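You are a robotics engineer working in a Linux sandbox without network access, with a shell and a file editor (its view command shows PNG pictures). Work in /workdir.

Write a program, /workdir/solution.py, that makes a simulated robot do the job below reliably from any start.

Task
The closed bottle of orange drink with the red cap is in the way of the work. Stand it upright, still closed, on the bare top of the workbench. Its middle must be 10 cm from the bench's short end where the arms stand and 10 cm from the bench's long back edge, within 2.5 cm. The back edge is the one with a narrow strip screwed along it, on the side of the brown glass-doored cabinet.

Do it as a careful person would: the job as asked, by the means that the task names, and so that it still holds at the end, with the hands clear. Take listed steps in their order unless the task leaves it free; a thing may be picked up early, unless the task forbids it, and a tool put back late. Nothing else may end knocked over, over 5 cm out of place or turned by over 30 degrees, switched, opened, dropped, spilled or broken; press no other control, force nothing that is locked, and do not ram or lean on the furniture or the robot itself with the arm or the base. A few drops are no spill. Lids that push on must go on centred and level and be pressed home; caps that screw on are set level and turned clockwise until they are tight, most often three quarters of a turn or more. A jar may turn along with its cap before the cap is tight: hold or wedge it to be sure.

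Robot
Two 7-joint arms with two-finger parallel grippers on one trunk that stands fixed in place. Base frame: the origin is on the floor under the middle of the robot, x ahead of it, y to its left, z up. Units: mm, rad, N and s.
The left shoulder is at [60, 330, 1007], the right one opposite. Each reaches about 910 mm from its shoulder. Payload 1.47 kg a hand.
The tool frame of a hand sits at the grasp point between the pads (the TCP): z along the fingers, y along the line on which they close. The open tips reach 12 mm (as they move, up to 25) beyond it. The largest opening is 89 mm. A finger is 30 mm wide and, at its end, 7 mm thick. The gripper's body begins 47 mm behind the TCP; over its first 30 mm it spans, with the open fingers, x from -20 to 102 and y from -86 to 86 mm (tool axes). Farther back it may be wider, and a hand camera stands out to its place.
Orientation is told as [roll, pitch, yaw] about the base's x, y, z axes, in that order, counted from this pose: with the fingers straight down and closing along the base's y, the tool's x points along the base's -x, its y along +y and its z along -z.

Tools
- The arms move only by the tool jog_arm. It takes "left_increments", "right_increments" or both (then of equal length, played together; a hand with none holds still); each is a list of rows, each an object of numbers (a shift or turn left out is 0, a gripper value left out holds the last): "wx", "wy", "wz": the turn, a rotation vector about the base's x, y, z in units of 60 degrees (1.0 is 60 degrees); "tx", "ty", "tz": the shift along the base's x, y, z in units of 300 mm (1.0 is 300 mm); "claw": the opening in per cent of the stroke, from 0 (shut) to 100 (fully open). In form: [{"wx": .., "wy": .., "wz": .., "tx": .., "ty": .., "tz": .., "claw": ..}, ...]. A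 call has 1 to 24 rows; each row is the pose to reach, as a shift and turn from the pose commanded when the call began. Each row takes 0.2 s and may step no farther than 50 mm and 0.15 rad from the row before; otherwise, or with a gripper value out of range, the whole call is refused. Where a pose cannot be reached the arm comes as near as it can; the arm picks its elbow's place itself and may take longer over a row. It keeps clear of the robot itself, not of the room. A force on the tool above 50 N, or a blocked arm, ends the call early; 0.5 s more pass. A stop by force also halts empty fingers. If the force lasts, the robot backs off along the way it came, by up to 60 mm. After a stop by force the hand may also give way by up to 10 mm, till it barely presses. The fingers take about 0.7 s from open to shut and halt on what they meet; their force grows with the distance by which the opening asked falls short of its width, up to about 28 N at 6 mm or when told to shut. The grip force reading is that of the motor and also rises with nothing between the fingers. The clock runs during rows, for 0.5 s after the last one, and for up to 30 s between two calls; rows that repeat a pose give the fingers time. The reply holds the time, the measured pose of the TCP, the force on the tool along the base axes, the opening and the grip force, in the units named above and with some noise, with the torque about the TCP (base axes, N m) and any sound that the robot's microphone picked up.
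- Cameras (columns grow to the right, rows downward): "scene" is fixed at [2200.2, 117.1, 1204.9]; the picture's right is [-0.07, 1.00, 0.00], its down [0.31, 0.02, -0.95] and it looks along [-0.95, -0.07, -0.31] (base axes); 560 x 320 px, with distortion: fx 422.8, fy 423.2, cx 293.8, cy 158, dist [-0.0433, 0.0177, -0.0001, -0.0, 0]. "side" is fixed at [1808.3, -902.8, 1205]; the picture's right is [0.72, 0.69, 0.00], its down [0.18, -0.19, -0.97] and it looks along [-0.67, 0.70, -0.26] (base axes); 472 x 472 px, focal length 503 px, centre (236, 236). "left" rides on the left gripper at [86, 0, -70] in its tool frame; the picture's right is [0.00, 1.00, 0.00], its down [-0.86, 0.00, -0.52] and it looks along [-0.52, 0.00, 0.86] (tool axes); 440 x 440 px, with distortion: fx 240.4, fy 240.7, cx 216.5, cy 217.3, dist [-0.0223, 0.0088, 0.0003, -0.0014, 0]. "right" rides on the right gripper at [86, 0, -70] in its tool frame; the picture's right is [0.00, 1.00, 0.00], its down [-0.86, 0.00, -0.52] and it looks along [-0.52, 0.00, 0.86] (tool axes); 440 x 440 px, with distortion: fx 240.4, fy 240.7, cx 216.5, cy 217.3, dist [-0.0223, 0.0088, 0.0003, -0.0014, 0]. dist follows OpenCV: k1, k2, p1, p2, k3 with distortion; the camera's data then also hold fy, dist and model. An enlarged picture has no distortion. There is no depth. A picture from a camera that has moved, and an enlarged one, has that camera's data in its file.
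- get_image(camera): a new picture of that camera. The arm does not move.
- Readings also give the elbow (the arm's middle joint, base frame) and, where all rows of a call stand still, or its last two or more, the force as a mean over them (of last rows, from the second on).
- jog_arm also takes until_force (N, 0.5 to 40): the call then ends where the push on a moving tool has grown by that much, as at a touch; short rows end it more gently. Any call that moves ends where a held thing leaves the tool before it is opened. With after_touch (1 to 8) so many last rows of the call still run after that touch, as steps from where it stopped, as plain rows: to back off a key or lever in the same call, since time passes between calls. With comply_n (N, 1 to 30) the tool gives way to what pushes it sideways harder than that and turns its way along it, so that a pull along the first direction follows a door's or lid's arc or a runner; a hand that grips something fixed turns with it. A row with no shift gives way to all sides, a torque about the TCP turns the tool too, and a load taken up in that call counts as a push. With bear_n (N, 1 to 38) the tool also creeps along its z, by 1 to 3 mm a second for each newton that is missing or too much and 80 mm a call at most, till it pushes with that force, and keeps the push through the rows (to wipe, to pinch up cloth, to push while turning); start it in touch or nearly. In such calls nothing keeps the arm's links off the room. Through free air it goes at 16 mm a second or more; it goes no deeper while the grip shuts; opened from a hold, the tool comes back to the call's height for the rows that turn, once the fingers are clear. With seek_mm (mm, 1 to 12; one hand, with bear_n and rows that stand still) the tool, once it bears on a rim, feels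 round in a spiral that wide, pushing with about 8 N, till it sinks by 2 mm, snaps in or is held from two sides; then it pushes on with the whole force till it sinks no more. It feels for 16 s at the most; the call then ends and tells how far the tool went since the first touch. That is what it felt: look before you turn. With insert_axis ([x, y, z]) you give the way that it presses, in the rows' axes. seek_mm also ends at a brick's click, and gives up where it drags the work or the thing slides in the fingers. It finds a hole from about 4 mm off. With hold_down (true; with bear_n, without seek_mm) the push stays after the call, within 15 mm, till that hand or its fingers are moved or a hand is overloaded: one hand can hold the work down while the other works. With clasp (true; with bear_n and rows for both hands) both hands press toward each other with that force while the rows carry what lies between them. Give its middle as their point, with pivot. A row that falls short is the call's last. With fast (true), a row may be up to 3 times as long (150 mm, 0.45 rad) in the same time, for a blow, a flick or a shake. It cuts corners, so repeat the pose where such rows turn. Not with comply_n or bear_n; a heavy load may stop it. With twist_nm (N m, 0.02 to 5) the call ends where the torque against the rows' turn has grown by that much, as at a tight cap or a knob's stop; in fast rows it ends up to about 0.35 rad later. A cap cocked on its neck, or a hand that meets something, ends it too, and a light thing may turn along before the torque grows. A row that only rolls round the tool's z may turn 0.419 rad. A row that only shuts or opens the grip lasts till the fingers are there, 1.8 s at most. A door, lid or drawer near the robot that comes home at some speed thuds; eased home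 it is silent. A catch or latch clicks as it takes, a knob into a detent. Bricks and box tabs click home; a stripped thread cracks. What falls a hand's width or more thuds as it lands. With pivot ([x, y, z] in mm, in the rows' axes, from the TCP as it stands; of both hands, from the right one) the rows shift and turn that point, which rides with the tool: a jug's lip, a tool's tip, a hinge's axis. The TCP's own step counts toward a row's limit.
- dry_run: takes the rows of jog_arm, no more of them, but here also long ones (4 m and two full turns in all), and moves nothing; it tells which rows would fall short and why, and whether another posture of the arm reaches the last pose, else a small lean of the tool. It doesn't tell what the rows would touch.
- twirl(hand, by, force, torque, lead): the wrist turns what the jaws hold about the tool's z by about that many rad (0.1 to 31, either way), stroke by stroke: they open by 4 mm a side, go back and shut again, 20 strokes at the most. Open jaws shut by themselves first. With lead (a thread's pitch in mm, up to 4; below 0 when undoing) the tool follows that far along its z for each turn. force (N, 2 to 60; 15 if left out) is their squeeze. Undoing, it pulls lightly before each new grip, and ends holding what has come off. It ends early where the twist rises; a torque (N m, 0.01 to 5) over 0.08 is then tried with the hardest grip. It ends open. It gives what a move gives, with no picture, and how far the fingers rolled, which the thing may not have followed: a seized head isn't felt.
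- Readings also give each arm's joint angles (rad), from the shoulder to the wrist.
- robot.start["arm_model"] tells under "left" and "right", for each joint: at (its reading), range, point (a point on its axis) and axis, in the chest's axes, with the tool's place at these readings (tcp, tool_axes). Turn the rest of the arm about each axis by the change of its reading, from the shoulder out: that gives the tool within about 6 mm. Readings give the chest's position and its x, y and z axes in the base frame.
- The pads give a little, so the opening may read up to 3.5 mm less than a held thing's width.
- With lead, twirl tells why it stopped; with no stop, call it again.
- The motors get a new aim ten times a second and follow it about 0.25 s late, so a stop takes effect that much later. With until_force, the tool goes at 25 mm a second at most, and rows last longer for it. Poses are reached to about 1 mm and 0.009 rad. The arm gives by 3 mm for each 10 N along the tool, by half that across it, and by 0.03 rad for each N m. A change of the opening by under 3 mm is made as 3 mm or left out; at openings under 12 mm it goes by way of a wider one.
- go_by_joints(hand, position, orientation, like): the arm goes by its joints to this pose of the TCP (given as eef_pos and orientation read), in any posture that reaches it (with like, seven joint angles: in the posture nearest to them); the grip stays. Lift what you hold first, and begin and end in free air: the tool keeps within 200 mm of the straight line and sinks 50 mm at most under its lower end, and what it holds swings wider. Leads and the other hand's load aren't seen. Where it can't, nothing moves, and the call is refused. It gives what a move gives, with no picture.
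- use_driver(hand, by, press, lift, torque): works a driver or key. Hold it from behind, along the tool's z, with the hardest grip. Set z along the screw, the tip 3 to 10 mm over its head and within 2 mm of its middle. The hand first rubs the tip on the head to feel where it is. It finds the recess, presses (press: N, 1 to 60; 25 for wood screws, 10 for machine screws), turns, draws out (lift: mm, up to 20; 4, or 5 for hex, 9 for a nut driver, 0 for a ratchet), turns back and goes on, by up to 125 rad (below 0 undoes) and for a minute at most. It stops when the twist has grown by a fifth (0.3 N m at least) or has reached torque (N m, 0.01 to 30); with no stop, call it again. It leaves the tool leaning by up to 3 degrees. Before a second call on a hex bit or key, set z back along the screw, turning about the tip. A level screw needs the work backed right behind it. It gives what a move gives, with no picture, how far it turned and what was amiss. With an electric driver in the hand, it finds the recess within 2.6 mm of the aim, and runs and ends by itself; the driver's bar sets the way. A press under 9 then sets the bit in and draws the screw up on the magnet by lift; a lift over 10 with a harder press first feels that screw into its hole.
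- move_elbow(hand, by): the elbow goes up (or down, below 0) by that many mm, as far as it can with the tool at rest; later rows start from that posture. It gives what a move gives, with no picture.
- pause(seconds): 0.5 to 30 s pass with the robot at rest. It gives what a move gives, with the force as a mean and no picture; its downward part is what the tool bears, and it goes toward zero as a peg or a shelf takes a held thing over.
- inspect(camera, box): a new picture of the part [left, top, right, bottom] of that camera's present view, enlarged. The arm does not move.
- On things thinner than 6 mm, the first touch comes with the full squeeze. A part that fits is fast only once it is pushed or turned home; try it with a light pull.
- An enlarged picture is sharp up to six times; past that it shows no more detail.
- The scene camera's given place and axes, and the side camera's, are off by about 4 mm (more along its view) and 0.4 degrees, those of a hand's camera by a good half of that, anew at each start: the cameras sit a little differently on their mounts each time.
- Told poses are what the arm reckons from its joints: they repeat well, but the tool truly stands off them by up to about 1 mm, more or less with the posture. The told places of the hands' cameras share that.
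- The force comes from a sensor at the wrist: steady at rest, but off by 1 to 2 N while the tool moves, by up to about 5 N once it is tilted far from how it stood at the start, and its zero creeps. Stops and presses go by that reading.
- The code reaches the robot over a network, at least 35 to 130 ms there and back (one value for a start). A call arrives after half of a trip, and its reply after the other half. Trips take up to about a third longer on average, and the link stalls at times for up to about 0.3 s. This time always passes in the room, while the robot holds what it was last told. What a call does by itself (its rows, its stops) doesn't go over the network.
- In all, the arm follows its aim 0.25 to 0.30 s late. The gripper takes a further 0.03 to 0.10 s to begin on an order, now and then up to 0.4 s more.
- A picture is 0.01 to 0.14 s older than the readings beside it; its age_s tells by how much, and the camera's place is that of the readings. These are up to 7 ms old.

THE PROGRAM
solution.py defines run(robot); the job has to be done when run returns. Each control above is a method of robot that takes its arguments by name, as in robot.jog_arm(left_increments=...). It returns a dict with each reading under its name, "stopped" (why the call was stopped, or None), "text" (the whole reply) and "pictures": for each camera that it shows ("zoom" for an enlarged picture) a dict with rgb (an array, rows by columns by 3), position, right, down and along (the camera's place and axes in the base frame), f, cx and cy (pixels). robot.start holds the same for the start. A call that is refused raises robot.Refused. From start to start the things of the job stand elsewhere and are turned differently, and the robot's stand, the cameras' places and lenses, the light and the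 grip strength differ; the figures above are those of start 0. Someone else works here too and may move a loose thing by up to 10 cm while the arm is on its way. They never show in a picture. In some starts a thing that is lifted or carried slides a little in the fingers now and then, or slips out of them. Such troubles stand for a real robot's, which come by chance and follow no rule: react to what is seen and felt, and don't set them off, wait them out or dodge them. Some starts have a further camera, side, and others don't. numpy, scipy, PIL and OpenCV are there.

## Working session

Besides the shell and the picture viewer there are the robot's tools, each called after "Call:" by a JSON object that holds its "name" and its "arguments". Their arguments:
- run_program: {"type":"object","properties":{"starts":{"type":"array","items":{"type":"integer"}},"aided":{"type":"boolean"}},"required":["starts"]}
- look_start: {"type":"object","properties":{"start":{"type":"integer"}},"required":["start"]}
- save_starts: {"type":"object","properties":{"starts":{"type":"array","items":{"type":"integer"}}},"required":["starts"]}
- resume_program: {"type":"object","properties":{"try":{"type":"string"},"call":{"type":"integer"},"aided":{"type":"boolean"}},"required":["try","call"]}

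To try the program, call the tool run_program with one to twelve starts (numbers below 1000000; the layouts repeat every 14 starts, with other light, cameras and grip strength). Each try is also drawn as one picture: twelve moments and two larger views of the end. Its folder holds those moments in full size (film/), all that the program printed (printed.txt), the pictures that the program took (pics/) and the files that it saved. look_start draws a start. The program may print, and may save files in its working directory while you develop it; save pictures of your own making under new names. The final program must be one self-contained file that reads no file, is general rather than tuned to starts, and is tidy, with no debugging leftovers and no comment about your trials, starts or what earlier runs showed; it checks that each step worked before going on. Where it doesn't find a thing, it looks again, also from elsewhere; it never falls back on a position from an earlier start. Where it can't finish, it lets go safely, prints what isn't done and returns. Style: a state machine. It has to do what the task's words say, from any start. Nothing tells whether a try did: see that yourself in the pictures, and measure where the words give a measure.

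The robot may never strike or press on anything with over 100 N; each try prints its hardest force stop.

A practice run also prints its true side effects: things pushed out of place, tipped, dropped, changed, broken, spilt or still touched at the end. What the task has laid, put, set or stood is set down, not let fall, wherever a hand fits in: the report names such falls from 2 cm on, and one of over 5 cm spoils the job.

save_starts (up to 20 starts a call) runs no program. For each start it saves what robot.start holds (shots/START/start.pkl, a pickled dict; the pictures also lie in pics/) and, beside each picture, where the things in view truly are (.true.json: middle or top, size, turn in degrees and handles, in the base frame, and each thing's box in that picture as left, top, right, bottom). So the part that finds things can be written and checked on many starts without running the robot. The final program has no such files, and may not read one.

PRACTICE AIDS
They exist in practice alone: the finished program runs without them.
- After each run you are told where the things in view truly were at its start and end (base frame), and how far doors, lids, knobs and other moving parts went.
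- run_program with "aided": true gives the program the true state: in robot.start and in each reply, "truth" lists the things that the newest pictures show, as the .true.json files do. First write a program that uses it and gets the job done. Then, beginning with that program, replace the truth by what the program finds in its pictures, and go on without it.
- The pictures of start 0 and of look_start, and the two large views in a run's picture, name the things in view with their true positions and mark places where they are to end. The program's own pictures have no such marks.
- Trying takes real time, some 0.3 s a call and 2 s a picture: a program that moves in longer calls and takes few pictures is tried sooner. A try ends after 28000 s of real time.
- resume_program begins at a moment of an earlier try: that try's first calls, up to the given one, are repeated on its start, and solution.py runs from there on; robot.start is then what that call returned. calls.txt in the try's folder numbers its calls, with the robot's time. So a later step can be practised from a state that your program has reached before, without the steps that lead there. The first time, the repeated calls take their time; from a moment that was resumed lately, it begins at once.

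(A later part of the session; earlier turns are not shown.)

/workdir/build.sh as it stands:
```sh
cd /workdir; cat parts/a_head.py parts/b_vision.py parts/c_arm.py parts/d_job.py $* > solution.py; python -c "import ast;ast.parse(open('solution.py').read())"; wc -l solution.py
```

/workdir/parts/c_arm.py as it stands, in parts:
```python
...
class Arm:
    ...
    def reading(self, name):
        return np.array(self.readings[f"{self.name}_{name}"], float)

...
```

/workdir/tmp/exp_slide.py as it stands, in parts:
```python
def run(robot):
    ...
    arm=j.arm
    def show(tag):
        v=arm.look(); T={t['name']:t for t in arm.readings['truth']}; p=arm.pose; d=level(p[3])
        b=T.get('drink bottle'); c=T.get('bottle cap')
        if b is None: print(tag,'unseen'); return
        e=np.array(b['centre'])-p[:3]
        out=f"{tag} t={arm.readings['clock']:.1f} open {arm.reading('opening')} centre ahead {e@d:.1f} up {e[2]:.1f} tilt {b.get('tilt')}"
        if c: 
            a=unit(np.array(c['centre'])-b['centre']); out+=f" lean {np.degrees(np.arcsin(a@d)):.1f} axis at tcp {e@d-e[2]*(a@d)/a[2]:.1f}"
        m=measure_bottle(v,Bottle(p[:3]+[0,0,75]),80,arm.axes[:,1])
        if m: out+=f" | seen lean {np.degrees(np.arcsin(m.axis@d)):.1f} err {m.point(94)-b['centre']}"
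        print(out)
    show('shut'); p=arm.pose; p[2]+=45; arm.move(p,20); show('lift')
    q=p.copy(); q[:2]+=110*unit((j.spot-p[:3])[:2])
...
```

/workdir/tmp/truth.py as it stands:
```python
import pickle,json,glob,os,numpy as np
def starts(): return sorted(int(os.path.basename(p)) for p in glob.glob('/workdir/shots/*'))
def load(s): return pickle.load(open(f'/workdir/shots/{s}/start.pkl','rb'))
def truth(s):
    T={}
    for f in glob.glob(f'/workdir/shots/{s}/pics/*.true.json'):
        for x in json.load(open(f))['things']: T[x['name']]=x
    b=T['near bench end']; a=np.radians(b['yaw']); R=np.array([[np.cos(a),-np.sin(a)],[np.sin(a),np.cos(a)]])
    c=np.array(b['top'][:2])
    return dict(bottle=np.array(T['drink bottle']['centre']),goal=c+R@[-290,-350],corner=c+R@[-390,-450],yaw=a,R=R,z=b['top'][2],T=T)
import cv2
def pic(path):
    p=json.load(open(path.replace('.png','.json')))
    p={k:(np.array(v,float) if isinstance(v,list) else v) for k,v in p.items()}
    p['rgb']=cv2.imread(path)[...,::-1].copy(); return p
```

Call:
{"name": "run_program", "arguments": {"starts": [0,2,14,3], "aided": true}}

```text
start 0: the program ran to its end; ended at 80 s after 72 calls; force stops 0; side effects: none; picture: runs/012_start0/film.png
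truly, at the start (base frame, mm): drink bottle middle [875.0, -82.0, 832.0], turned -66.0 degrees; near bench end top [841.0, 78.0, 720.0], turned -45.0 degrees
truly, at the end (base frame, mm): drink bottle middle [882.0, -81.0, 832.0], turned -58.0 degrees; bottle cap middle [881.0, -81.0, 923.0], turned -58.0 degrees; large laminated panel middle [920.0, -121.0, 729.0], turned 15.0 degrees; flat file middle [1049.0, -249.0, 745.0], turned 21.0 degrees; steel rule middle [997.0, 284.0, 721.0], turned -34.0 degrees; wooden hand plane middle [752.0, 299.0, 755.0], turned -33.0 degrees
shut t=41.0 open 47.9 centre ahead 3.2 up -14.9 tilt 0 lean 0.6 axis at tcp 3.3 | seen lean 0.9 err [0.3 1.9 0.5]
lift t=43.2 open 47.9 centre ahead 3.8 up -14.9 tilt 0 lean 0.0 axis at tcp 3.8 | seen lean 1.0 err [-0.6  1.5  0.9]
leg0  t=45.8 open 47.9 centre ahead 2.9 up -15.2 tilt 0 lean 0.6 axis at tcp 3.0 | seen lean 0.9 err [0.3 1.7 0.2]
leg1  t=47.7 open 47.9 centre ahead 3.5 up -14.1 tilt 0 lean 0.5 axis at tcp 3.6 | seen lean 1.1 err [-0.1  2.7  0.2]
leg2  t=49.6 open 47.9 centre ahead 3.5 up -14.6 tilt 0 lean 0.0 axis at tcp 3.5 | seen lean 0.5 err [-0.1  1.7  0.5]
leg3  t=51.5 open 47.9 centre ahead 4.0 up -15.6 tilt 1 lean 0.0 axis at tcp 4.0 | seen lean 1.0 err [-0.3  2.2  0.6]
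leg4  t=53.4 open 47.9 centre ahead 3.7 up -15.2 tilt 1 lean 0.6 axis at tcp 3.8 | seen lean 1.0 err [-0.3  2.2  0.6]
leg5  t=55.4 open 47.6 centre ahead 3.1 up -14.7 tilt 0 lean 0.0 axis at tcp 3.1 | seen lean 0.4 err [-0.3  1.7 -0. ]
leg6  t=58.1 open 47.6 centre ahead 3.0 up -14.6 tilt 0 lean 0.0 axis at tcp 3.0 | seen lean 0.2 err [ 0.3  1.8 -0.1]
leg7  t=60.1 open 47.6 centre ahead 3.2 up -15.7 tilt 0 lean 0.0 axis at tcp 3.2 | seen lean 0.4 err [0.3 2.3 0.5]
leg8  t=62.8 open 47.6 centre ahead 3.0 up -14.8 tilt 0 lean 0.0 axis at tcp 3.0 | seen lean 0.3 err [ 0.8  1.8 -0.2]
leg9  t=64.7 open 47.6 centre ahead 3.2 up -15.3 tilt 0 lean 0.0 axis at tcp 3.2 | seen lean 0.5 err [0.1 2.2 0.2]
leg10  t=66.6 open 47.3 centre ahead 2.2 up -19.7 tilt 1 lean -1.4 axis at tcp 1.7 | seen lean -0.3 err [-0.8  1.8 -0.4]
leg11  t=68.5 open 47.3 centre ahead 2.0 up -20.9 tilt 1 lean -1.4 axis at tcp 1.5 | seen lean -0.4 err [-0.7  1.9  0.7]
leg12  t=70.3 open 47.3 centre ahead 2.8 up -20.0 tilt 1 lean -1.2 axis at tcp 2.3 | seen lean -0.4 err [-0.9  1.6  0.2]
leg13  t=72.2 open 47.3 centre ahead 2.2 up -20.5 tilt 1 lean -1.4 axis at tcp 1.7 | seen lean -0.5 err [-0.5  2.2  0.7]
leg14  t=74.1 open 47.3 centre ahead 2.1 up -20.2 tilt 1 lean -1.2 axis at tcp 1.7 | seen lean -0.5 err [-0.5  1.5  0.3]
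leg15  t=76.0 open 47.3 centre ahead 2.1 up -25.9 tilt 4 lean -3.9 axis at tcp 0.4 | seen lean -2.5 err [-2.   1.7 -0.4]
down t=78.6 open 47.3 centre ahead 1.3 up -29.8 tilt 5 lean -5.2 axis at tcp -1.5 | seen lean -4.7 err [-0.2  1.9 -0.7]
open t=79.9 open 88.8 centre ahead 11.7 up -32.0 tilt 0 lean 0.0 axis at tcp 11.7 | seen lean 2.3 err [-0.7  1.4  0.2]

start 2: the program ran to its end; ended at 79 s after 72 calls; force stops 0; side effects: none; picture: runs/012_start2/film.png
truly, at the start (base frame, mm): drink bottle middle [787.0, -309.0, 832.0], turned 34.0 degrees; near bench end top [841.0, 78.0, 720.0], turned -45.0 degrees; bottle cap middle [787.0, -309.0, 922.0], turned 34.0 degrees
truly, at the end (base frame, mm): drink bottle middle [788.0, -309.0, 832.0], turned 38.0 degrees; near bench end top [841.0, 78.0, 720.0], turned -45.0 degrees; bottle cap middle [788.0, -309.0, 922.0], turned 38.0 degrees; flat file middle [1049.0, -249.0, 745.0], turned 21.0 degrees; large laminated panel middle [920.0, -121.0, 729.0], turned 15.0 degrees
shut t=41.3 open 48.3 centre ahead 1.6 up -14.7 tilt 1 lean 0.3 axis at tcp 1.6 | seen lean 1.3 err [ 1.6 -0.4  0.5]
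lift t=43.4 open 48.3 centre ahead 0.6 up -16.9 tilt 0 lean 0.3 axis at tcp 0.7 | seen lean 1.0 err [ 1.6 -1.  -0.2]
leg0  t=45.3 open 48.3 centre ahead 0.9 up -17.3 tilt 0 lean 0.5 axis at tcp 1.1 | seen lean 0.7 err [ 1.1 -1.6  0.1]
leg1  t=47.2 open 48.3 centre ahead 1.2 up -18.0 tilt 1 lean 0.9 axis at tcp 1.5 | seen lean 1.4 err [ 1.3 -0.5  0.3]
leg2  t=49.1 open 48.3 centre ahead 1.3 up -17.8 tilt 0 lean 0.5 axis at tcp 1.5 | seen lean 0.4 err [ 1.1 -1.9  0.4]
leg3  t=51.0 open 48.3 centre ahead 1.8 up -18.0 tilt 0 lean 0.0 axis at tcp 1.8 | seen lean 0.7 err [ 0.9 -1.3  0.5]
leg4  t=52.9 open 48.3 centre ahead 1.2 up -17.3 tilt 0 lean 0.0 axis at tcp 1.2 | seen lean 0.6 err [ 1.2 -1.7 -0. ]
leg5  t=54.9 open 48.3 centre ahead 1.0 up -17.3 tilt 0 lean 0.0 axis at tcp 1.0 | seen lean 1.1 err [ 0.8 -0.8  0.2]
leg6  t=56.9 open 48.3 centre ahead 0.9 up -17.5 tilt 0 lean 0.5 axis at tcp 1.0 | seen lean 1.0 err [ 0.8 -1.3  0.3]
leg7  t=58.9 open 48.3 centre ahead 1.4 up -16.7 tilt 0 lean 0.0 axis at tcp 1.4 | seen lean 1.0 err [ 1.2 -0.7  0.1]
leg8  t=60.9 open 48.3 centre ahead 1.3 up -17.8 tilt 0 lean 0.0 axis at tcp 1.3 | seen lean 0.8 err [ 1.1 -0.9  0.6]
leg9  t=62.8 open 48.1 centre ahead 0.7 up -19.3 tilt 0 lean 0.5 axis at tcp 0.9 | seen lean 1.0 err [ 0.3 -1.2 -0. ]
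leg10  t=64.7 open 48.1 centre ahead 0.4 up -19.8 tilt 0 lean 0.0 axis at tcp 0.4 | seen lean 0.5 err [ 1.3 -1.7  0.6]
leg11  t=66.6 open 48.1 centre ahead 0.2 up -18.8 tilt 1 lean 0.5 axis at tcp 0.4 | seen lean 0.6 err [ 1.  -2.1 -0.1]
leg12  t=68.6 open 48.1 centre ahead 0.6 up -19.8 tilt 0 lean 0.5 axis at tcp 0.8 | seen lean 0.9 err [ 0.7 -1.5  0.3]
leg13  t=70.7 open 48.1 centre ahead 1.0 up -18.9 tilt 0 lean 0.0 axis at tcp 1.0 | seen lean 0.9 err [ 1.2 -0.5  0. ]
leg14  t=72.6 open 48.1 centre ahead 1.3 up -18.5 tilt 0 lean 0.0 axis at tcp 1.3 | seen lean 0.9 err [ 0.7 -0.7 -0.4]
leg15  t=74.5 open 48.1 centre ahead 0.3 up -18.9 tilt 0 lean 0.5 axis at tcp 0.5 | seen lean 0.6 err [ 1.1 -2.  -0.4]
down t=77.8 open 48.1 centre ahead 0.7 up -19.4 tilt 0 lean 0.0 axis at tcp 0.7 | seen lean 1.0 err [ 0.9 -1.   0.4]
open t=79.1 open 88.8 centre ahead 0.6 up -19.6 tilt 0 lean 0.0 axis at tcp 0.6 | seen lean 0.6 err [ 0.9 -1.3  0.3]

start 14: the program ran to its end; ended at 80 s after 72 calls; force stops 0; side effects: none; picture: runs/012_start14/film.png
truly, at the start (base frame, mm): drink bottle middle [875.0, -82.0, 832.0], turned -66.0 degrees; near bench end top [841.0, 78.0, 720.0], turned -45.0 degrees
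truly, at the end (base frame, mm): drink bottle middle [876.0, -81.0, 832.0], turned -58.0 degrees; near bench end top [841.0, 78.0, 720.0], turned -45.0 degrees; bottle cap middle [876.0, -81.0, 922.0], turned -58.0 degrees; large laminated panel middle [920.0, -121.0, 729.0], turned 15.0 degrees; flat file middle [1049.0, -249.0, 745.0], turned 21.0 degrees; steel rule middle [997.0, 284.0, 721.0], turned -34.0 degrees; wooden hand plane middle [752.0, 299.0, 755.0], turned -33.0 degrees
shut t=41.8 open 48.0 centre ahead 3.8 up -19.2 tilt 0 lean 0.6 axis at tcp 4.0 | seen lean 1.0 err [-0.8  1.3  3.8]
lift t=43.2 open 48.0 centre ahead 4.4 up -19.4 tilt 1 lean 0.0 axis at tcp 4.4 | seen lean 1.0 err [-1.1  1.1  4. ]
leg0  t=45.2 open 48.0 centre ahead 3.9 up -19.2 tilt 0 lean 0.6 axis at tcp 4.1 | seen lean 0.6 err [-0.5  1.1  3.9]
leg1  t=47.1 open 48.0 centre ahead 3.3 up -18.7 tilt 1 lean 0.8 axis at tcp 3.5 | seen lean 1.1 err [-0.7  0.4  3.5]
leg2  t=49.0 open 47.5 centre ahead 4.0 up -20.2 tilt 1 lean 0.0 axis at tcp 4.0 | seen lean 1.2 err [-1.3  1.   4.2]
leg3  t=50.9 open 47.5 centre ahead 4.5 up -20.0 tilt 0 lean 0.0 axis at tcp 4.5 | seen lean 0.7 err [-1.3  1.5  3.6]
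leg4  t=52.9 open 47.5 centre ahead 4.1 up -20.6 tilt 0 lean 0.1 axis at tcp 4.1 | seen lean 0.7 err [-1.5  0.3  4.2]
leg5  t=54.8 open 47.5 centre ahead 3.2 up -20.7 tilt 1 lean 0.6 axis at tcp 3.4 | seen lean 1.3 err [-1.1  0.9  4.3]
leg6  t=56.7 open 47.5 centre ahead 4.4 up -20.2 tilt 1 lean 0.0 axis at tcp 4.4 | seen lean 1.2 err [-1.6  1.3  4.2]
leg7  t=58.6 open 47.5 centre ahead 4.0 up -19.8 tilt 0 lean 0.0 axis at tcp 4.0 | seen lean 0.7 err [-1.2  0.9  4. ]
leg8  t=60.7 open 47.5 centre ahead 4.2 up -20.3 tilt 0 lean 0.0 axis at tcp 4.2 | seen lean 0.8 err [-1.8  0.8  4.2]
leg9  t=62.6 open 47.5 centre ahead 4.6 up -20.6 tilt 0 lean 0.0 axis at tcp 4.6 | seen lean 1.0 err [-1.2  0.9  3.8]
leg10  t=64.8 open 47.5 centre ahead 3.5 up -20.0 tilt 1 lean 0.8 axis at tcp 3.8 | seen lean 1.3 err [-1.4  0.   3.8]
leg11  t=66.7 open 47.5 centre ahead 3.0 up -20.5 tilt 0 lean 0.8 axis at tcp 3.2 | seen lean 0.6 err [-0.5 -0.   4.3]
leg12  t=68.6 open 47.5 centre ahead 4.0 up -20.8 tilt 0 lean 0.0 axis at tcp 4.0 | seen lean 0.9 err [-1.5  1.5  3.8]
leg13  t=70.5 open 47.3 centre ahead 3.5 up -19.8 tilt 0 lean 0.6 axis at tcp 3.7 | seen lean 1.1 err [-1.1  1.3  3.2]
leg14  t=72.5 open 47.3 centre ahead 3.5 up -21.0 tilt 0 lean 0.0 axis at tcp 3.5 | seen lean 1.0 err [-1.5  1.4  4. ]
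leg15  t=74.5 open 47.3 centre ahead 3.6 up -20.1 tilt 0 lean 0.0 axis at tcp 3.6 | seen lean 1.0 err [-1.3  0.7  3.4]
down t=78.1 open 47.3 centre ahead 3.3 up -20.4 tilt 0 lean 0.0 axis at tcp 3.3 | seen lean 0.8 err [-1.   0.7  4. ]
open t=79.4 open 88.9 centre ahead 3.1 up -20.4 tilt 0 lean 0.0 axis at tcp 3.1 | seen lean 0.3 err [-0.9  0.9  3.9]

start 3: the program ran to its end; ended at 81 s after 71 calls; force stops 0; side effects: drink/cap is still touched; picture: runs/012_start3/film.png
truly, at the start (base frame, mm): drink bottle middle [728.0, -336.0, 832.0], turned 104.0 degrees; near bench end top [841.0, 78.0, 720.0], turned -45.0 degrees; bottle cap middle [728.0, -336.0, 922.0], turned 104.0 degrees; wooden hand plane middle [752.0, 299.0, 755.0], turned -33.0 degrees
truly, at the end (base frame, mm): drink bottle middle [706.0, -322.0, 832.0], turned 89.0 degrees; near bench end top [841.0, 78.0, 720.0], turned -45.0 degrees; bottle cap middle [717.0, -360.0, 913.0], turned 89.0 degrees; flat file middle [1049.0, -249.0, 745.0], turned 21.0 degrees; large laminated panel middle [920.0, -121.0, 729.0], turned 15.0 degrees
tre ahead 4.1 up -30.7 tilt 12 lean -12.3 axis at tcp -2.6 | seen lean -11.8 err [-2.8  0.7  2.5]
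leg1  t=46.2 open 47.2 centre ahead 3.7 up -30.7 tilt 12 lean -12.1 axis at tcp -2.9 | seen lean -12.2 err [-3.7  2.   2.6]
leg2  t=48.2 open 46.8 centre ahead 3.7 up -35.9 tilt 12 lean -12.3 axis at tcp -4.1 | seen lean -12.0 err [-2.9  0.3  2.5]
leg3  t=50.2 open 46.8 centre ahead 4.2 up -35.9 tilt 13 lean -13.2 axis at tcp -4.2 | seen lean -12.4 err [-3.8  0.3  2.7]
leg4  t=52.2 open 46.8 centre ahead 2.8 up -36.1 tilt 12 lean -11.8 axis at tcp -4.7 | seen lean -12.0 err [-2.7  1.2  2.3]
leg5  t=54.2 open 46.8 centre ahead 2.9 up -39.8 tilt 12 lean -12.2 axis at tcp -5.7 | seen lean -12.0 err [-3.   1.2  3.2]
leg6  t=56.2 open 46.8 centre ahead 2.5 up -38.8 tilt 12 lean -11.8 axis at tcp -5.6 | seen lean -11.6 err [-3.   0.8  2.5]
leg7  t=58.2 open 46.8 centre ahead 3.3 up -39.2 tilt 13 lean -12.6 axis at tcp -5.5 | seen lean -12.6 err [-3.1  1.   2.9]
leg8  t=60.3 open 46.8 centre ahead 2.1 up -45.5 tilt 12 lean -12.0 axis at tcp -7.6 | seen lean -10.9 err [-4.1  0.6  3.4]
leg9  t=62.3 open 46.8 centre ahead 0.5 up -51.6 tilt 11 lean -11.2 axis at tcp -9.8 | seen lean -8.4 err [-5.5 -2.4  1.4]
leg10  t=64.9 open 38.4 centre ahead -1.0 up -64.1 tilt 11 lean -10.7 axis at tcp -13.1 | seen lean -7.9 err [-2.7 -4.3  1.1]
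leg11 stopped in row 6 (right hand): the held thing left the tool; the commanded pose is now the measured one t=67.5 open 32.8 centre ahead 2.4 up -72.3 tilt 25 lean -19.1 axis at tcp -23.7 | seen lean 5.9 err [ -1.2 -45.6  -6.5]
leg12 stopped in row 6 (right hand): the held thing left the tool; the commanded pose is now the measured one t=70.1 open 29.1 centre ahead -13.6 up -77.7 tilt 18 lean -9.6 axis at tcp -27.2 | seen lean 9.7 err [-39.9 -11.9  -0.9]
leg13  t=72.1 open 26.8 centre ahead -1.2 up -76.6 tilt 24 lean -18.2 axis at tcp -27.4 | seen lean -21.5 err [19.8 -6.8  1. ]
leg14  t=74.1 open 26.4 centre ahead -12.7 up -78.7 tilt 18 lean -10.5 axis at tcp -27.7
leg15 stopped in row 6 (right hand): the held thing left the tool; the commanded pose is now the measured one t=76.8 open 28.1 centre ahead 0.3 up -75.3 tilt 25 lean -19.1 axis at tcp -26.9 | seen lean -2.6 err [  5.8 -33.9  -7.9]
down t=77.9 open 28.1 centre ahead -0.2 up -76.6 tilt 25 lean -18.9 axis at tcp -27.7 | seen lean -1.4 err [  5.5 -35.3  -7.4]
open t=80.5 open 88.8 centre ahead -0.0 up -72.5 tilt 26 lean -17.7 axis at tcp -24.5 | seen lean 3.6 err [  4.8 -41.9  -8.3]
```

```bash
cd /workdir && for r in runs/007* runs/008*; do echo "$r $(grep -E '^(shut|lift|weigh|carry|down)' $r/printed.txt | sed -E 's/.*\] +[-0-9.]+ ([0-9.]+) \[\(.*, ([0-9]+)\)\].*/\1(\2)/' | tr '\n' ' ')"; done; head -3 runs/012_start3/printed.txt; python - <<'EOF'
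import sys; sys.path.insert(0,'tmp')
from truth import *
print(truth(3)['T']['drink bottle']); print(truth(3)['T'].get('bottle cap'))
EOF
```

```text
runs/007_start0 26.9(0) 27.0(0) 26.5(0) 26.7(0) 26.7(2) 27.2(3) 26.8(5) 27.5(5) 26.9(5) 26.8(5) 
runs/007_start1 25.2(0) 24.9(1) 24.5(1) 25.2(0) 25.2(0) 24.9(1) 24.8(0) 24.7(0) 24.8(0) 24.2(0) 
runs/007_start2 27.7(0) 26.6(1) 26.9(1) 27.1(0) 25.8(0) 24.7(2) 24.8(4) 24.5(4) 24.8(4) 24.4(4) 
runs/007_start5 25.6(0) 25.3(0) 25.9(0) 25.3(0) 25.2(0) 25.6(0) 25.3(0) 25.6(0) 25.5(0) 25.1(0) 
runs/008_start10 47.7(0) 47.7(1) 47.7(1) 47.7(1) 47.7(1) 47.7(1) 47.7(1) 47.7(0) 47.7(1) 47.7(0) 
runs/008_start12 48.0(0) 48.0(1) 48.0(1) 48.0(0) 48.0(1) 48.0(0) 48.0(0) 48.0(0) 48.0(0) 48.0(0) 
runs/008_start13 47.6(0) 47.6(1) 47.6(0) 47.6(0) 47.6(0) 47.6(0) 47.6(0) 47.6(0) 47.6(0) 47.6(0) 
runs/008_start14 47.3(0) 46.9(8) 46.9(8) 46.9(9) 46.9(9) 46.9(9) 46.9(9) 46.9(9) 46.9(11) 46.9(11) 
runs/008_start15 47.3(1) 47.3(1) 47.3(1) 47.3(1) 47.3(1) 47.3(1) 47.3(1) 47.3(1) 47.3(1) 47.3(1) 
runs/008_start16 48.0(0) 47.7(0) 47.7(0) 47.7(0) 47.7(0) 47.7(0) 47.7(0) 47.7(0) 47.7(0) 47.7(0) 
runs/008_start17 48.0(0) 48.0(0) 48.0(0) 48.0(0) 48.0(0) 48.0(0) 48.0(0) 48.0(0) 48.0(0) 48.0(0) 
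runs/008_start18 48.4(0) 48.0(1) 48.0(1) 48.4(0) 48.0(1) 48.0(1) 48.0(1) 48.0(1) 48.0(1) 48.0(0) 
runs/008_start3 47.6(0) 47.6(0) 47.6(0) 47.6(0) 47.6(0) 47.6(0) 47.6(0) 47.6(0) 47.2(0) 47.2(0) 
runs/008_start4 48.1(0) 48.1(1) 48.1(1) 48.1(0) 48.1(0) 48.1(0) 48.1(1) 48.1(1) 48.1(1) 48.1(1) 
runs/008_start7 48.0(0) 48.0(1) 48.0(1) 48.0(1) 48.0(1) 48.0(1) 48.0(0) 48.0(0) 48.0(0) 48.0(0) 
runs/008_start8 47.3(0) 47.3(1) 47.3(1) 47.3(0) 47.3(0) 47.3(0) 47.3(0) 47.3(0) 47.3(0) 47.3(0) 
shut t=40.2 open 47.2 centre ahead 4.6 up -18.5 tilt 0 lean 0.0 axis at tcp 4.6 | seen lean 1.1 err [-3.7  0.8  3.6]
lift t=42.2 open 46.8 centre ahead 4.2 up -30.4 tilt 12 lean -12.6 axis at tcp -2.6 | seen lean -12.0 err [-3.4  0.8  2.4]
leg0  t=44.2 open 47.2 centre ahead 4.1 up -30.7 tilt 12 lean -12.3 axis at tcp -2.6 | seen lean -11.8 err [-2.8  0.7  2.5]
{'name': 'drink bottle', 'centre': [728.0, -336.0, 832.0], 'size': [58.0, 58.0, 188.0], 'yaw': 104.0, 'tilt': 0, 'foot_top_z': [738.0, 926.0]}
{'name': 'bottle cap', 'centre': [728.0, -336.0, 922.0], 'size': [33.0, 33.0, 14.0], 'yaw': 104.0, 'tilt': 0, 'foot_top_z': [915.0, 929.0]}
```

```bash
cd /workdir && python - <<'EOF'
s=open('tmp/exp_slide.py').read()
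s=s.replace("        print(out)\n","""        key=(float(arm.reading('opening')),round(e[2]/3),round(b.get('tilt')/3))
        if tag in('shut','down','open') or abs(e[2]-last[0])>2 or key[0]!=last[1]: print(out); last[:]=e[2],key[0]
""").replace("    def show(tag):","    last=[0,0]\n    def show(tag):")
open('tmp/exp_slide.py','w').write(s)
EOF
mk(){ (printf "\nPP,SS,HH=$1,$2,$3\n"; cat tmp/exp_slide.py) > tmp/x.py; sh build.sh tmp/x.py; }; mk 15 4. 108.
```

```text
957 solution.py
```

Call:
{"name": "run_program", "arguments": {"starts": [1,4,5,7,8,9,10,12,13,17], "aided": true}}

```text
start 1: the program ran to its end; ended at 75 s after 72 calls; force stops 0; side effects: none; picture: runs/013_start1/film.png
truly, at the start (base frame, mm): drink bottle middle [678.0, -307.0, 832.0], turned 161.0 degrees; near bench end top [877.0, 113.0, 720.0], turned -45.0 degrees; bottle cap middle [678.0, -307.0, 922.0], turned 161.0 degrees
truly, at the end (base frame, mm): drink bottle middle [681.0, -309.0, 832.0], turned 167.0 degrees; near bench end top [877.0, 113.0, 720.0], turned -45.0 degrees; bottle cap middle [681.0, -309.0, 922.0], turned 167.0 degrees; large laminated panel middle [955.0, -86.0, 729.0], turned 15.0 degrees; flat file middle [1085.0, -214.0, 745.0], turned 21.0 degrees
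shut t=39.2 open 47.9 centre ahead 3.0 up -12.1 tilt 0 lean 0.0 axis at tcp 3.0 | seen lean 0.8 err [ 1.2  1.4 -2.2]
lift t=40.6 open 47.5 centre ahead 2.7 up -12.8 tilt 0 lean 0.0 axis at tcp 2.7 | seen lean 1.1 err [ 0.2  1.3 -1.5]
leg2  t=46.2 open 47.2 centre ahead 2.4 up -12.4 tilt 0 lean -0.3 axis at tcp 2.3 | seen lean 0.1 err [ 0.4  0.4 -2.4]
leg11  t=62.9 open 47.2 centre ahead 2.0 up -15.9 tilt 3 lean -3.4 axis at tcp 1.1 | seen lean -2.0 err [ 1.2  2.1 -2.5]
down t=73.6 open 47.2 centre ahead 2.2 up -16.2 tilt 3 lean -3.2 axis at tcp 1.3 | seen lean -2.2 err [ 0.5  1.  -2.3]
open t=74.8 open 88.9 centre ahead 6.2 up -17.0 tilt 0 lean 0.0 axis at tcp 6.2 | seen lean 0.1 err [ 1.4 -0.2 -2.2]

start 4: the program ran to its end; ended at 77 s after 71 calls; force stops 0; side effects: none; picture: runs/013_start4/film.png
truly, at the start (base frame, mm): drink bottle middle [742.0, 11.0, 832.0], turned -46.0 degrees; near bench end top [912.0, 148.0, 720.0], turned -45.0 degrees; bottle cap middle [742.0, 11.0, 922.0], turned -46.0 degrees
truly, at the end (base frame, mm): drink bottle middle [746.0, 13.0, 832.0], turned -41.0 degrees; near bench end top [912.0, 148.0, 720.0], turned -45.0 degrees; bottle cap middle [746.0, 13.0, 922.0], turned -41.0 degrees; large laminated panel middle [991.0, -51.0, 729.0], turned 15.0 degrees; wooden hand plane middle [823.0, 369.0, 755.0], turned -33.0 degrees; flat file middle [1120.0, -179.0, 745.0], turned 21.0 degrees
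shut t=38.3 open 47.7 centre ahead 1.4 up -13.1 tilt 0 lean 0.0 axis at tcp 1.4 | seen lean 1.8 err [-0.5  0.  -1.5]
lift t=40.2 open 47.4 centre ahead 0.6 up -17.7 tilt 1 lean 0.9 axis at tcp 0.9 | seen lean 1.9 err [-0.1  1.1 -1.3]
leg6  t=53.9 open 46.6 centre ahead 0.5 up -21.7 tilt 2 lean -1.9 axis at tcp -0.3 | seen lean -1.2 err [ 0.5  2.1 -1.6]
leg15  t=72.0 open 46.6 centre ahead 0.6 up -24.1 tilt 3 lean -3.3 axis at tcp -0.8 | seen lean -1.0 err [-1.8  0.3 -2.4]
down t=74.9 open 46.6 centre ahead 0.4 up -24.7 tilt 3 lean -2.8 axis at tcp -0.8 | seen lean -0.7 err [-1.7 -0.1 -2.1]
open t=77.0 open 88.8 centre ahead 5.8 up -24.7 tilt 0 lean 0.0 axis at tcp 5.8 | seen lean 1.1 err [ 0.1  0.6 -2. ]

start 5: the program ran to its end; ended at 80 s after 72 calls; force stops 0; side effects: none; picture: runs/013_start5/film.png
truly, at the start (base frame, mm): drink bottle middle [690.0, -234.0, 832.0], turned -124.0 degrees; near bench end top [912.0, 78.0, 720.0], turned -45.0 degrees; bottle cap middle [690.0, -234.0, 922.0], turned -124.0 degrees
truly, at the end (base frame, mm): drink bottle middle [690.0, -235.0, 832.0], turned -126.0 degrees; near bench end top [912.0, 78.0, 720.0], turned -45.0 degrees; bottle cap middle [690.0, -235.0, 922.0], turned -126.0 degrees; large laminated panel middle [991.0, -121.0, 729.0], turned 15.0 degrees; flat file middle [1120.0, -249.0, 745.0], turned 21.0 degrees
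shut t=42.8 open 47.2 centre ahead 1.3 up -11.5 tilt 0 lean 0.0 axis at tcp 1.3 | seen lean 0.6 err [-1.  -1.1 -2.1]
down t=78.7 open 47.2 centre ahead 1.2 up -11.8 tilt 0 lean 0.4 axis at tcp 1.3 | seen lean 1.1 err [-0.7 -0.7 -1.9]
open t=80.0 open 88.8 centre ahead 2.5 up -11.7 tilt 0 lean 0.0 axis at tcp 2.5 | seen lean 0.6 err [-1.  -0.5 -2.2]

start 7: the program ran to its end; ended at 81 s after 72 calls; force stops 0; side effects: none; picture: runs/013_start7/film.png
truly, at the start (base frame, mm): drink bottle middle [753.0, -276.0, 832.0], turned 140.0 degrees; near bench end top [912.0, 78.0, 720.0], turned -45.0 degrees; bottle cap middle [753.0, -276.0, 922.0], turned 140.0 degrees
truly, at the end (base frame, mm): drink bottle middle [756.0, -275.0, 832.0], turned 140.0 degrees; near bench end top [912.0, 78.0, 720.0], turned -45.0 degrees; bottle cap middle [756.0, -275.0, 922.0], turned 140.0 degrees; large laminated panel middle [991.0, -121.0, 729.0], turned 15.0 degrees; flat file middle [1120.0, -249.0, 745.0], turned 21.0 degrees
shut t=41.7 open 46.8 centre ahead 0.9 up -10.7 tilt 0 lean 0.9 axis at tcp 1.1 | seen lean 0.6 err [ 4.5 -0.1 -3.6]
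down t=79.0 open 46.8 centre ahead 2.3 up -11.0 tilt 0 lean 0.0 axis at tcp 2.3 | seen lean 0.4 err [ 3.9  0.4 -3.5]
open t=80.4 open 88.9 centre ahead 0.6 up -11.0 tilt 0 lean 0.0 axis at tcp 0.6 | seen lean 0.2 err [ 4.4 -0.2 -3.5]

start 8: the program ran to its end; ended at 81 s after 72 calls; force stops 0; side effects: none; picture: runs/013_start8/film.png
truly, at the start (base frame, mm): drink bottle middle [676.0, -257.0, 832.0], turned 78.0 degrees; near bench end top [841.0, 78.0, 720.0], turned -45.0 degrees; bottle cap middle [676.0, -257.0, 922.0], turned 78.0 degrees
truly, at the end (base frame, mm): drink bottle middle [674.0, -255.0, 832.0], turned 80.0 degrees; near bench end top [841.0, 78.0, 720.0], turned -45.0 degrees; bottle cap middle [674.0, -255.0, 922.0], turned 80.0 degrees; large laminated panel middle [920.0, -121.0, 729.0], turned 15.0 degrees; flat file middle [1049.0, -249.0, 745.0], turned 21.0 degrees
shut t=40.4 open 47.3 centre ahead 3.9 up -14.0 tilt 0 lean 0.0 axis at tcp 3.9 | seen lean 0.7 err [-1.8  1.   0.5]
down t=79.2 open 47.3 centre ahead 4.6 up -14.2 tilt 0 lean -0.6 axis at tcp 4.4 | seen lean 0.8 err [-1.8  0.1  0.7]
open t=80.5 open 88.3 centre ahead 3.9 up -14.6 tilt 0 lean 0.0 axis at tcp 3.9 | seen lean 0.6 err [-1.9  1.1  0.4]

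start 9: the program ran to its end; ended at 78 s after 71 calls; force stops 0; side effects: none; picture: runs/013_start9/film.png
truly, at the start (base frame, mm): drink bottle middle [822.0, 70.0, 832.0], turned -93.0 degrees; near bench end top [877.0, 113.0, 720.0], turned -45.0 degrees; wooden hand plane middle [788.0, 334.0, 755.0], turned -33.0 degrees; bottle cap middle [822.0, 70.0, 922.0], turned -93.0 degrees
truly, at the end (base frame, mm): drink bottle middle [825.0, 70.0, 832.0], turned -79.0 degrees; bottle cap middle [825.0, 70.0, 922.0], turned -79.0 degrees; large laminated panel middle [955.0, -86.0, 729.0], turned 15.0 degrees; wooden hand plane middle [788.0, 334.0, 755.0], turned -33.0 degrees; steel rule middle [1033.0, 319.0, 721.0], turned -34.0 degrees; flat file middle [1085.0, -214.0, 745.0], turned 21.0 degrees; claw hammer middle [1137.0, 316.0, 733.0], turned -39.0 degrees
shut t=39.7 open 48.3 centre ahead 2.2 up -12.3 tilt 0 lean 0.6 axis at tcp 2.4 | seen lean 1.7 err [-0.5 -2.6 -2.6]
leg2  t=47.3 open 48.0 centre ahead 1.6 up -15.7 tilt 0 lean -0.3 axis at tcp 1.6 | seen lean 1.2 err [-0.4 -3.4 -2.6]
leg6  t=55.2 open 47.2 centre ahead 0.7 up -19.7 tilt 2 lean -1.4 axis at tcp 0.2 | seen lean -0.5 err [-0.9 -2.3 -3.1]
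leg15  t=73.3 open 47.2 centre ahead 0.2 up -24.4 tilt 4 lean -3.7 axis at tcp -1.4 | seen lean -2.6 err [-0.5 -2.8 -3.6]
down t=76.1 open 47.2 centre ahead 0.4 up -24.7 tilt 3 lean -3.7 axis at tcp -1.2 | seen lean -2.7 err [-0.3 -2.7 -3.1]
open t=77.5 open 88.8 centre ahead 5.4 up -26.0 tilt 0 lean 0.0 axis at tcp 5.4 | seen lean 1.8 err [-1.2 -2.6 -3.2]

start 10: the program ran to its end; ended at 76 s after 72 calls; force stops 0; side effects: none; picture: runs/013_start10/film.png
truly, at the start (base frame, mm): drink bottle middle [803.0, -215.0, 832.0], turned 53.0 degrees; near bench end top [877.0, 113.0, 720.0], turned -45.0 degrees; bottle cap middle [803.0, -215.0, 922.0], turned 53.0 degrees
truly, at the end (base frame, mm): drink bottle middle [805.0, -215.0, 832.0], turned 53.0 degrees; near bench end top [877.0, 113.0, 720.0], turned -45.0 degrees; bottle cap middle [805.0, -215.0, 922.0], turned 53.0 degrees; large laminated panel middle [955.0, -86.0, 729.0], turned 15.0 degrees; flat file middle [1085.0, -214.0, 745.0], turned 21.0 degrees
shut t=38.6 open 48.8 centre ahead 3.2 up -17.1 tilt 0 lean 0.0 axis at tcp 3.2 | seen lean 0.5 err [0.2 0.2 2.1]
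down t=74.6 open 48.8 centre ahead 2.6 up -17.3 tilt 0 lean 0.4 axis at tcp 2.7 | seen lean 0.6 err [-0.  -0.7  2.2]
open t=75.9 open 88.4 centre ahead 3.7 up -17.4 tilt 0 lean 0.0 axis at tcp 3.7 | seen lean 0.5 err [-0.1  0.6  2.2]

start 12: the program ran to its end; ended at 82 s after 72 calls; force stops 0; side effects: none; picture: runs/013_start12/film.png
truly, at the start (base frame, mm): drink bottle middle [753.0, -90.0, 832.0], turned 22.0 degrees; near bench end top [947.0, 114.0, 720.0], turned -45.0 degrees; bottle cap middle [753.0, -90.0, 922.0], turned 22.0 degrees
truly, at the end (base frame, mm): drink bottle middle [758.0, -92.0, 832.0], turned 35.0 degrees; near bench end top [947.0, 114.0, 720.0], turned -45.0 degrees; bottle cap middle [758.0, -92.0, 923.0], turned 35.0 degrees; large laminated panel middle [1026.0, -86.0, 729.0], turned 15.0 degrees; flat file middle [1155.0, -214.0, 745.0], turned 21.0 degrees
shut t=42.8 open 48.8 centre ahead 1.3 up -12.3 tilt 0 lean 0.4 axis at tcp 1.4 | seen lean 0.8 err [-0.2 -3.6 -3.3]
lift t=45.0 open 48.5 centre ahead 0.5 up -14.7 tilt 0 lean 0.0 axis at tcp 0.5 | seen lean 0.3 err [ 1.1 -3.8 -4.1]
leg0  t=47.1 open 48.0 centre ahead -0.2 up -15.9 tilt 0 lean 0.0 axis at tcp -0.2 | seen lean 0.8 err [ 0.5 -3.1 -4.3]
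leg1  t=49.0 open 47.5 centre ahead 0.4 up -16.5 tilt 0 lean 0.0 axis at tcp 0.4 | seen lean 0.1 err [ 1.1 -3.9 -4.4]
leg2  t=51.2 open 47.2 centre ahead -0.0 up -17.5 tilt 0 lean 0.0 axis at tcp -0.0 | seen lean 1.0 err [-0.6 -3.2 -3.7]
leg4  t=55.6 open 46.8 centre ahead -0.3 up -21.4 tilt 2 lean -1.3 axis at tcp -0.8 | seen lean -0.5 err [ 0.4 -2.2 -3.8]
leg10  t=67.5 open 46.8 centre ahead 0.2 up -26.2 tilt 3 lean -3.2 axis at tcp -1.3 | seen lean -3.2 err [ 0.5 -3.5 -4.7]
leg13  t=73.4 open 46.8 centre ahead -1.6 up -30.1 tilt 4 lean -3.6 axis at tcp -3.5 | seen lean -4.8 err [ 2.6 -4.6 -4.4]
down t=80.1 open 46.8 centre ahead -0.6 up -30.4 tilt 4 lean -4.5 axis at tcp -3.0 | seen lean -5.6 err [ 1.9 -4.9 -3.7]
open t=81.5 open 88.5 centre ahead 6.1 up -31.2 tilt 0 lean -0.5 axis at tcp 5.9 | seen lean 1.2 err [-0.5 -3.1 -4.1]

start 13: the program ran to its end; ended at 76 s after 71 calls; force stops 0; side effects: none; picture: runs/013_start13/film.png
truly, at the start (base frame, mm): drink bottle middle [702.0, 48.0, 832.0], turned -141.0 degrees; near bench end top [877.0, 113.0, 720.0], turned -45.0 degrees; bottle cap middle [702.0, 48.0, 922.0], turned -141.0 degrees; wooden hand plane middle [788.0, 334.0, 755.0], turned -33.0 degrees
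truly, at the end (base frame, mm): drink bottle middle [703.0, 46.0, 832.0], turned -141.0 degrees; near bench end top [877.0, 113.0, 720.0], turned -45.0 degrees; bottle cap middle [703.0, 46.0, 922.0], turned -141.0 degrees; large laminated panel middle [955.0, -86.0, 729.0], turned 15.0 degrees; wooden hand plane middle [788.0, 334.0, 755.0], turned -33.0 degrees; steel rule middle [1033.0, 319.0, 721.0], turned -34.0 degrees; flat file middle [1085.0, -214.0, 745.0], turned 21.0 degrees
shut t=38.5 open 48.8 centre ahead -3.5 up -10.0 tilt 0 lean 0.4 axis at tcp -3.4 | seen lean 1.7 err [ 4.4  2.1 -4.3]
down t=74.7 open 48.8 centre ahead -2.9 up -10.0 tilt 0 lean 0.4 axis at tcp -2.9 | seen lean 1.8 err [ 4.   2.  -4.1]
open t=76.0 open 88.4 centre ahead -3.9 up -10.0 tilt 0 lean 0.0 axis at tcp -3.9 | seen lean 1.1 err [ 5.8  2.5 -4.3]

start 17: the program ran to its end; ended at 78 s after 72 calls; force stops 0; side effects: none; picture: runs/013_start17/film.png
truly, at the start (base frame, mm): drink bottle middle [728.0, -336.0, 832.0], turned 104.0 degrees; near bench end top [841.0, 78.0, 720.0], turned -45.0 degrees; bottle cap middle [728.0, -336.0, 922.0], turned 104.0 degrees
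truly, at the end (base frame, mm): drink bottle middle [728.0, -335.0, 832.0], turned 105.0 degrees; near bench end top [841.0, 78.0, 720.0], turned -45.0 degrees; bottle cap middle [728.0, -335.0, 922.0], turned 105.0 degrees; flat file middle [1049.0, -249.0, 745.0], turned 21.0 degrees; large laminated panel middle [920.0, -121.0, 729.0], turned 15.0 degrees
shut t=41.0 open 47.6 centre ahead 1.8 up -10.5 tilt 0 lean 0.0 axis at tcp 1.8 | seen lean 0.6 err [ 1.5 -1.3 -4.5]
down t=76.3 open 47.6 centre ahead 2.1 up -10.6 tilt 0 lean 0.0 axis at tcp 2.1 | seen lean 0.5 err [ 1.1 -1.7 -4.4]
open t=77.6 open 88.4 centre ahead 1.5 up -10.8 tilt 0 lean 0.0 axis at tcp 1.5 | seen lean 0.2 err [ 1.1 -2.1 -4.5]
```

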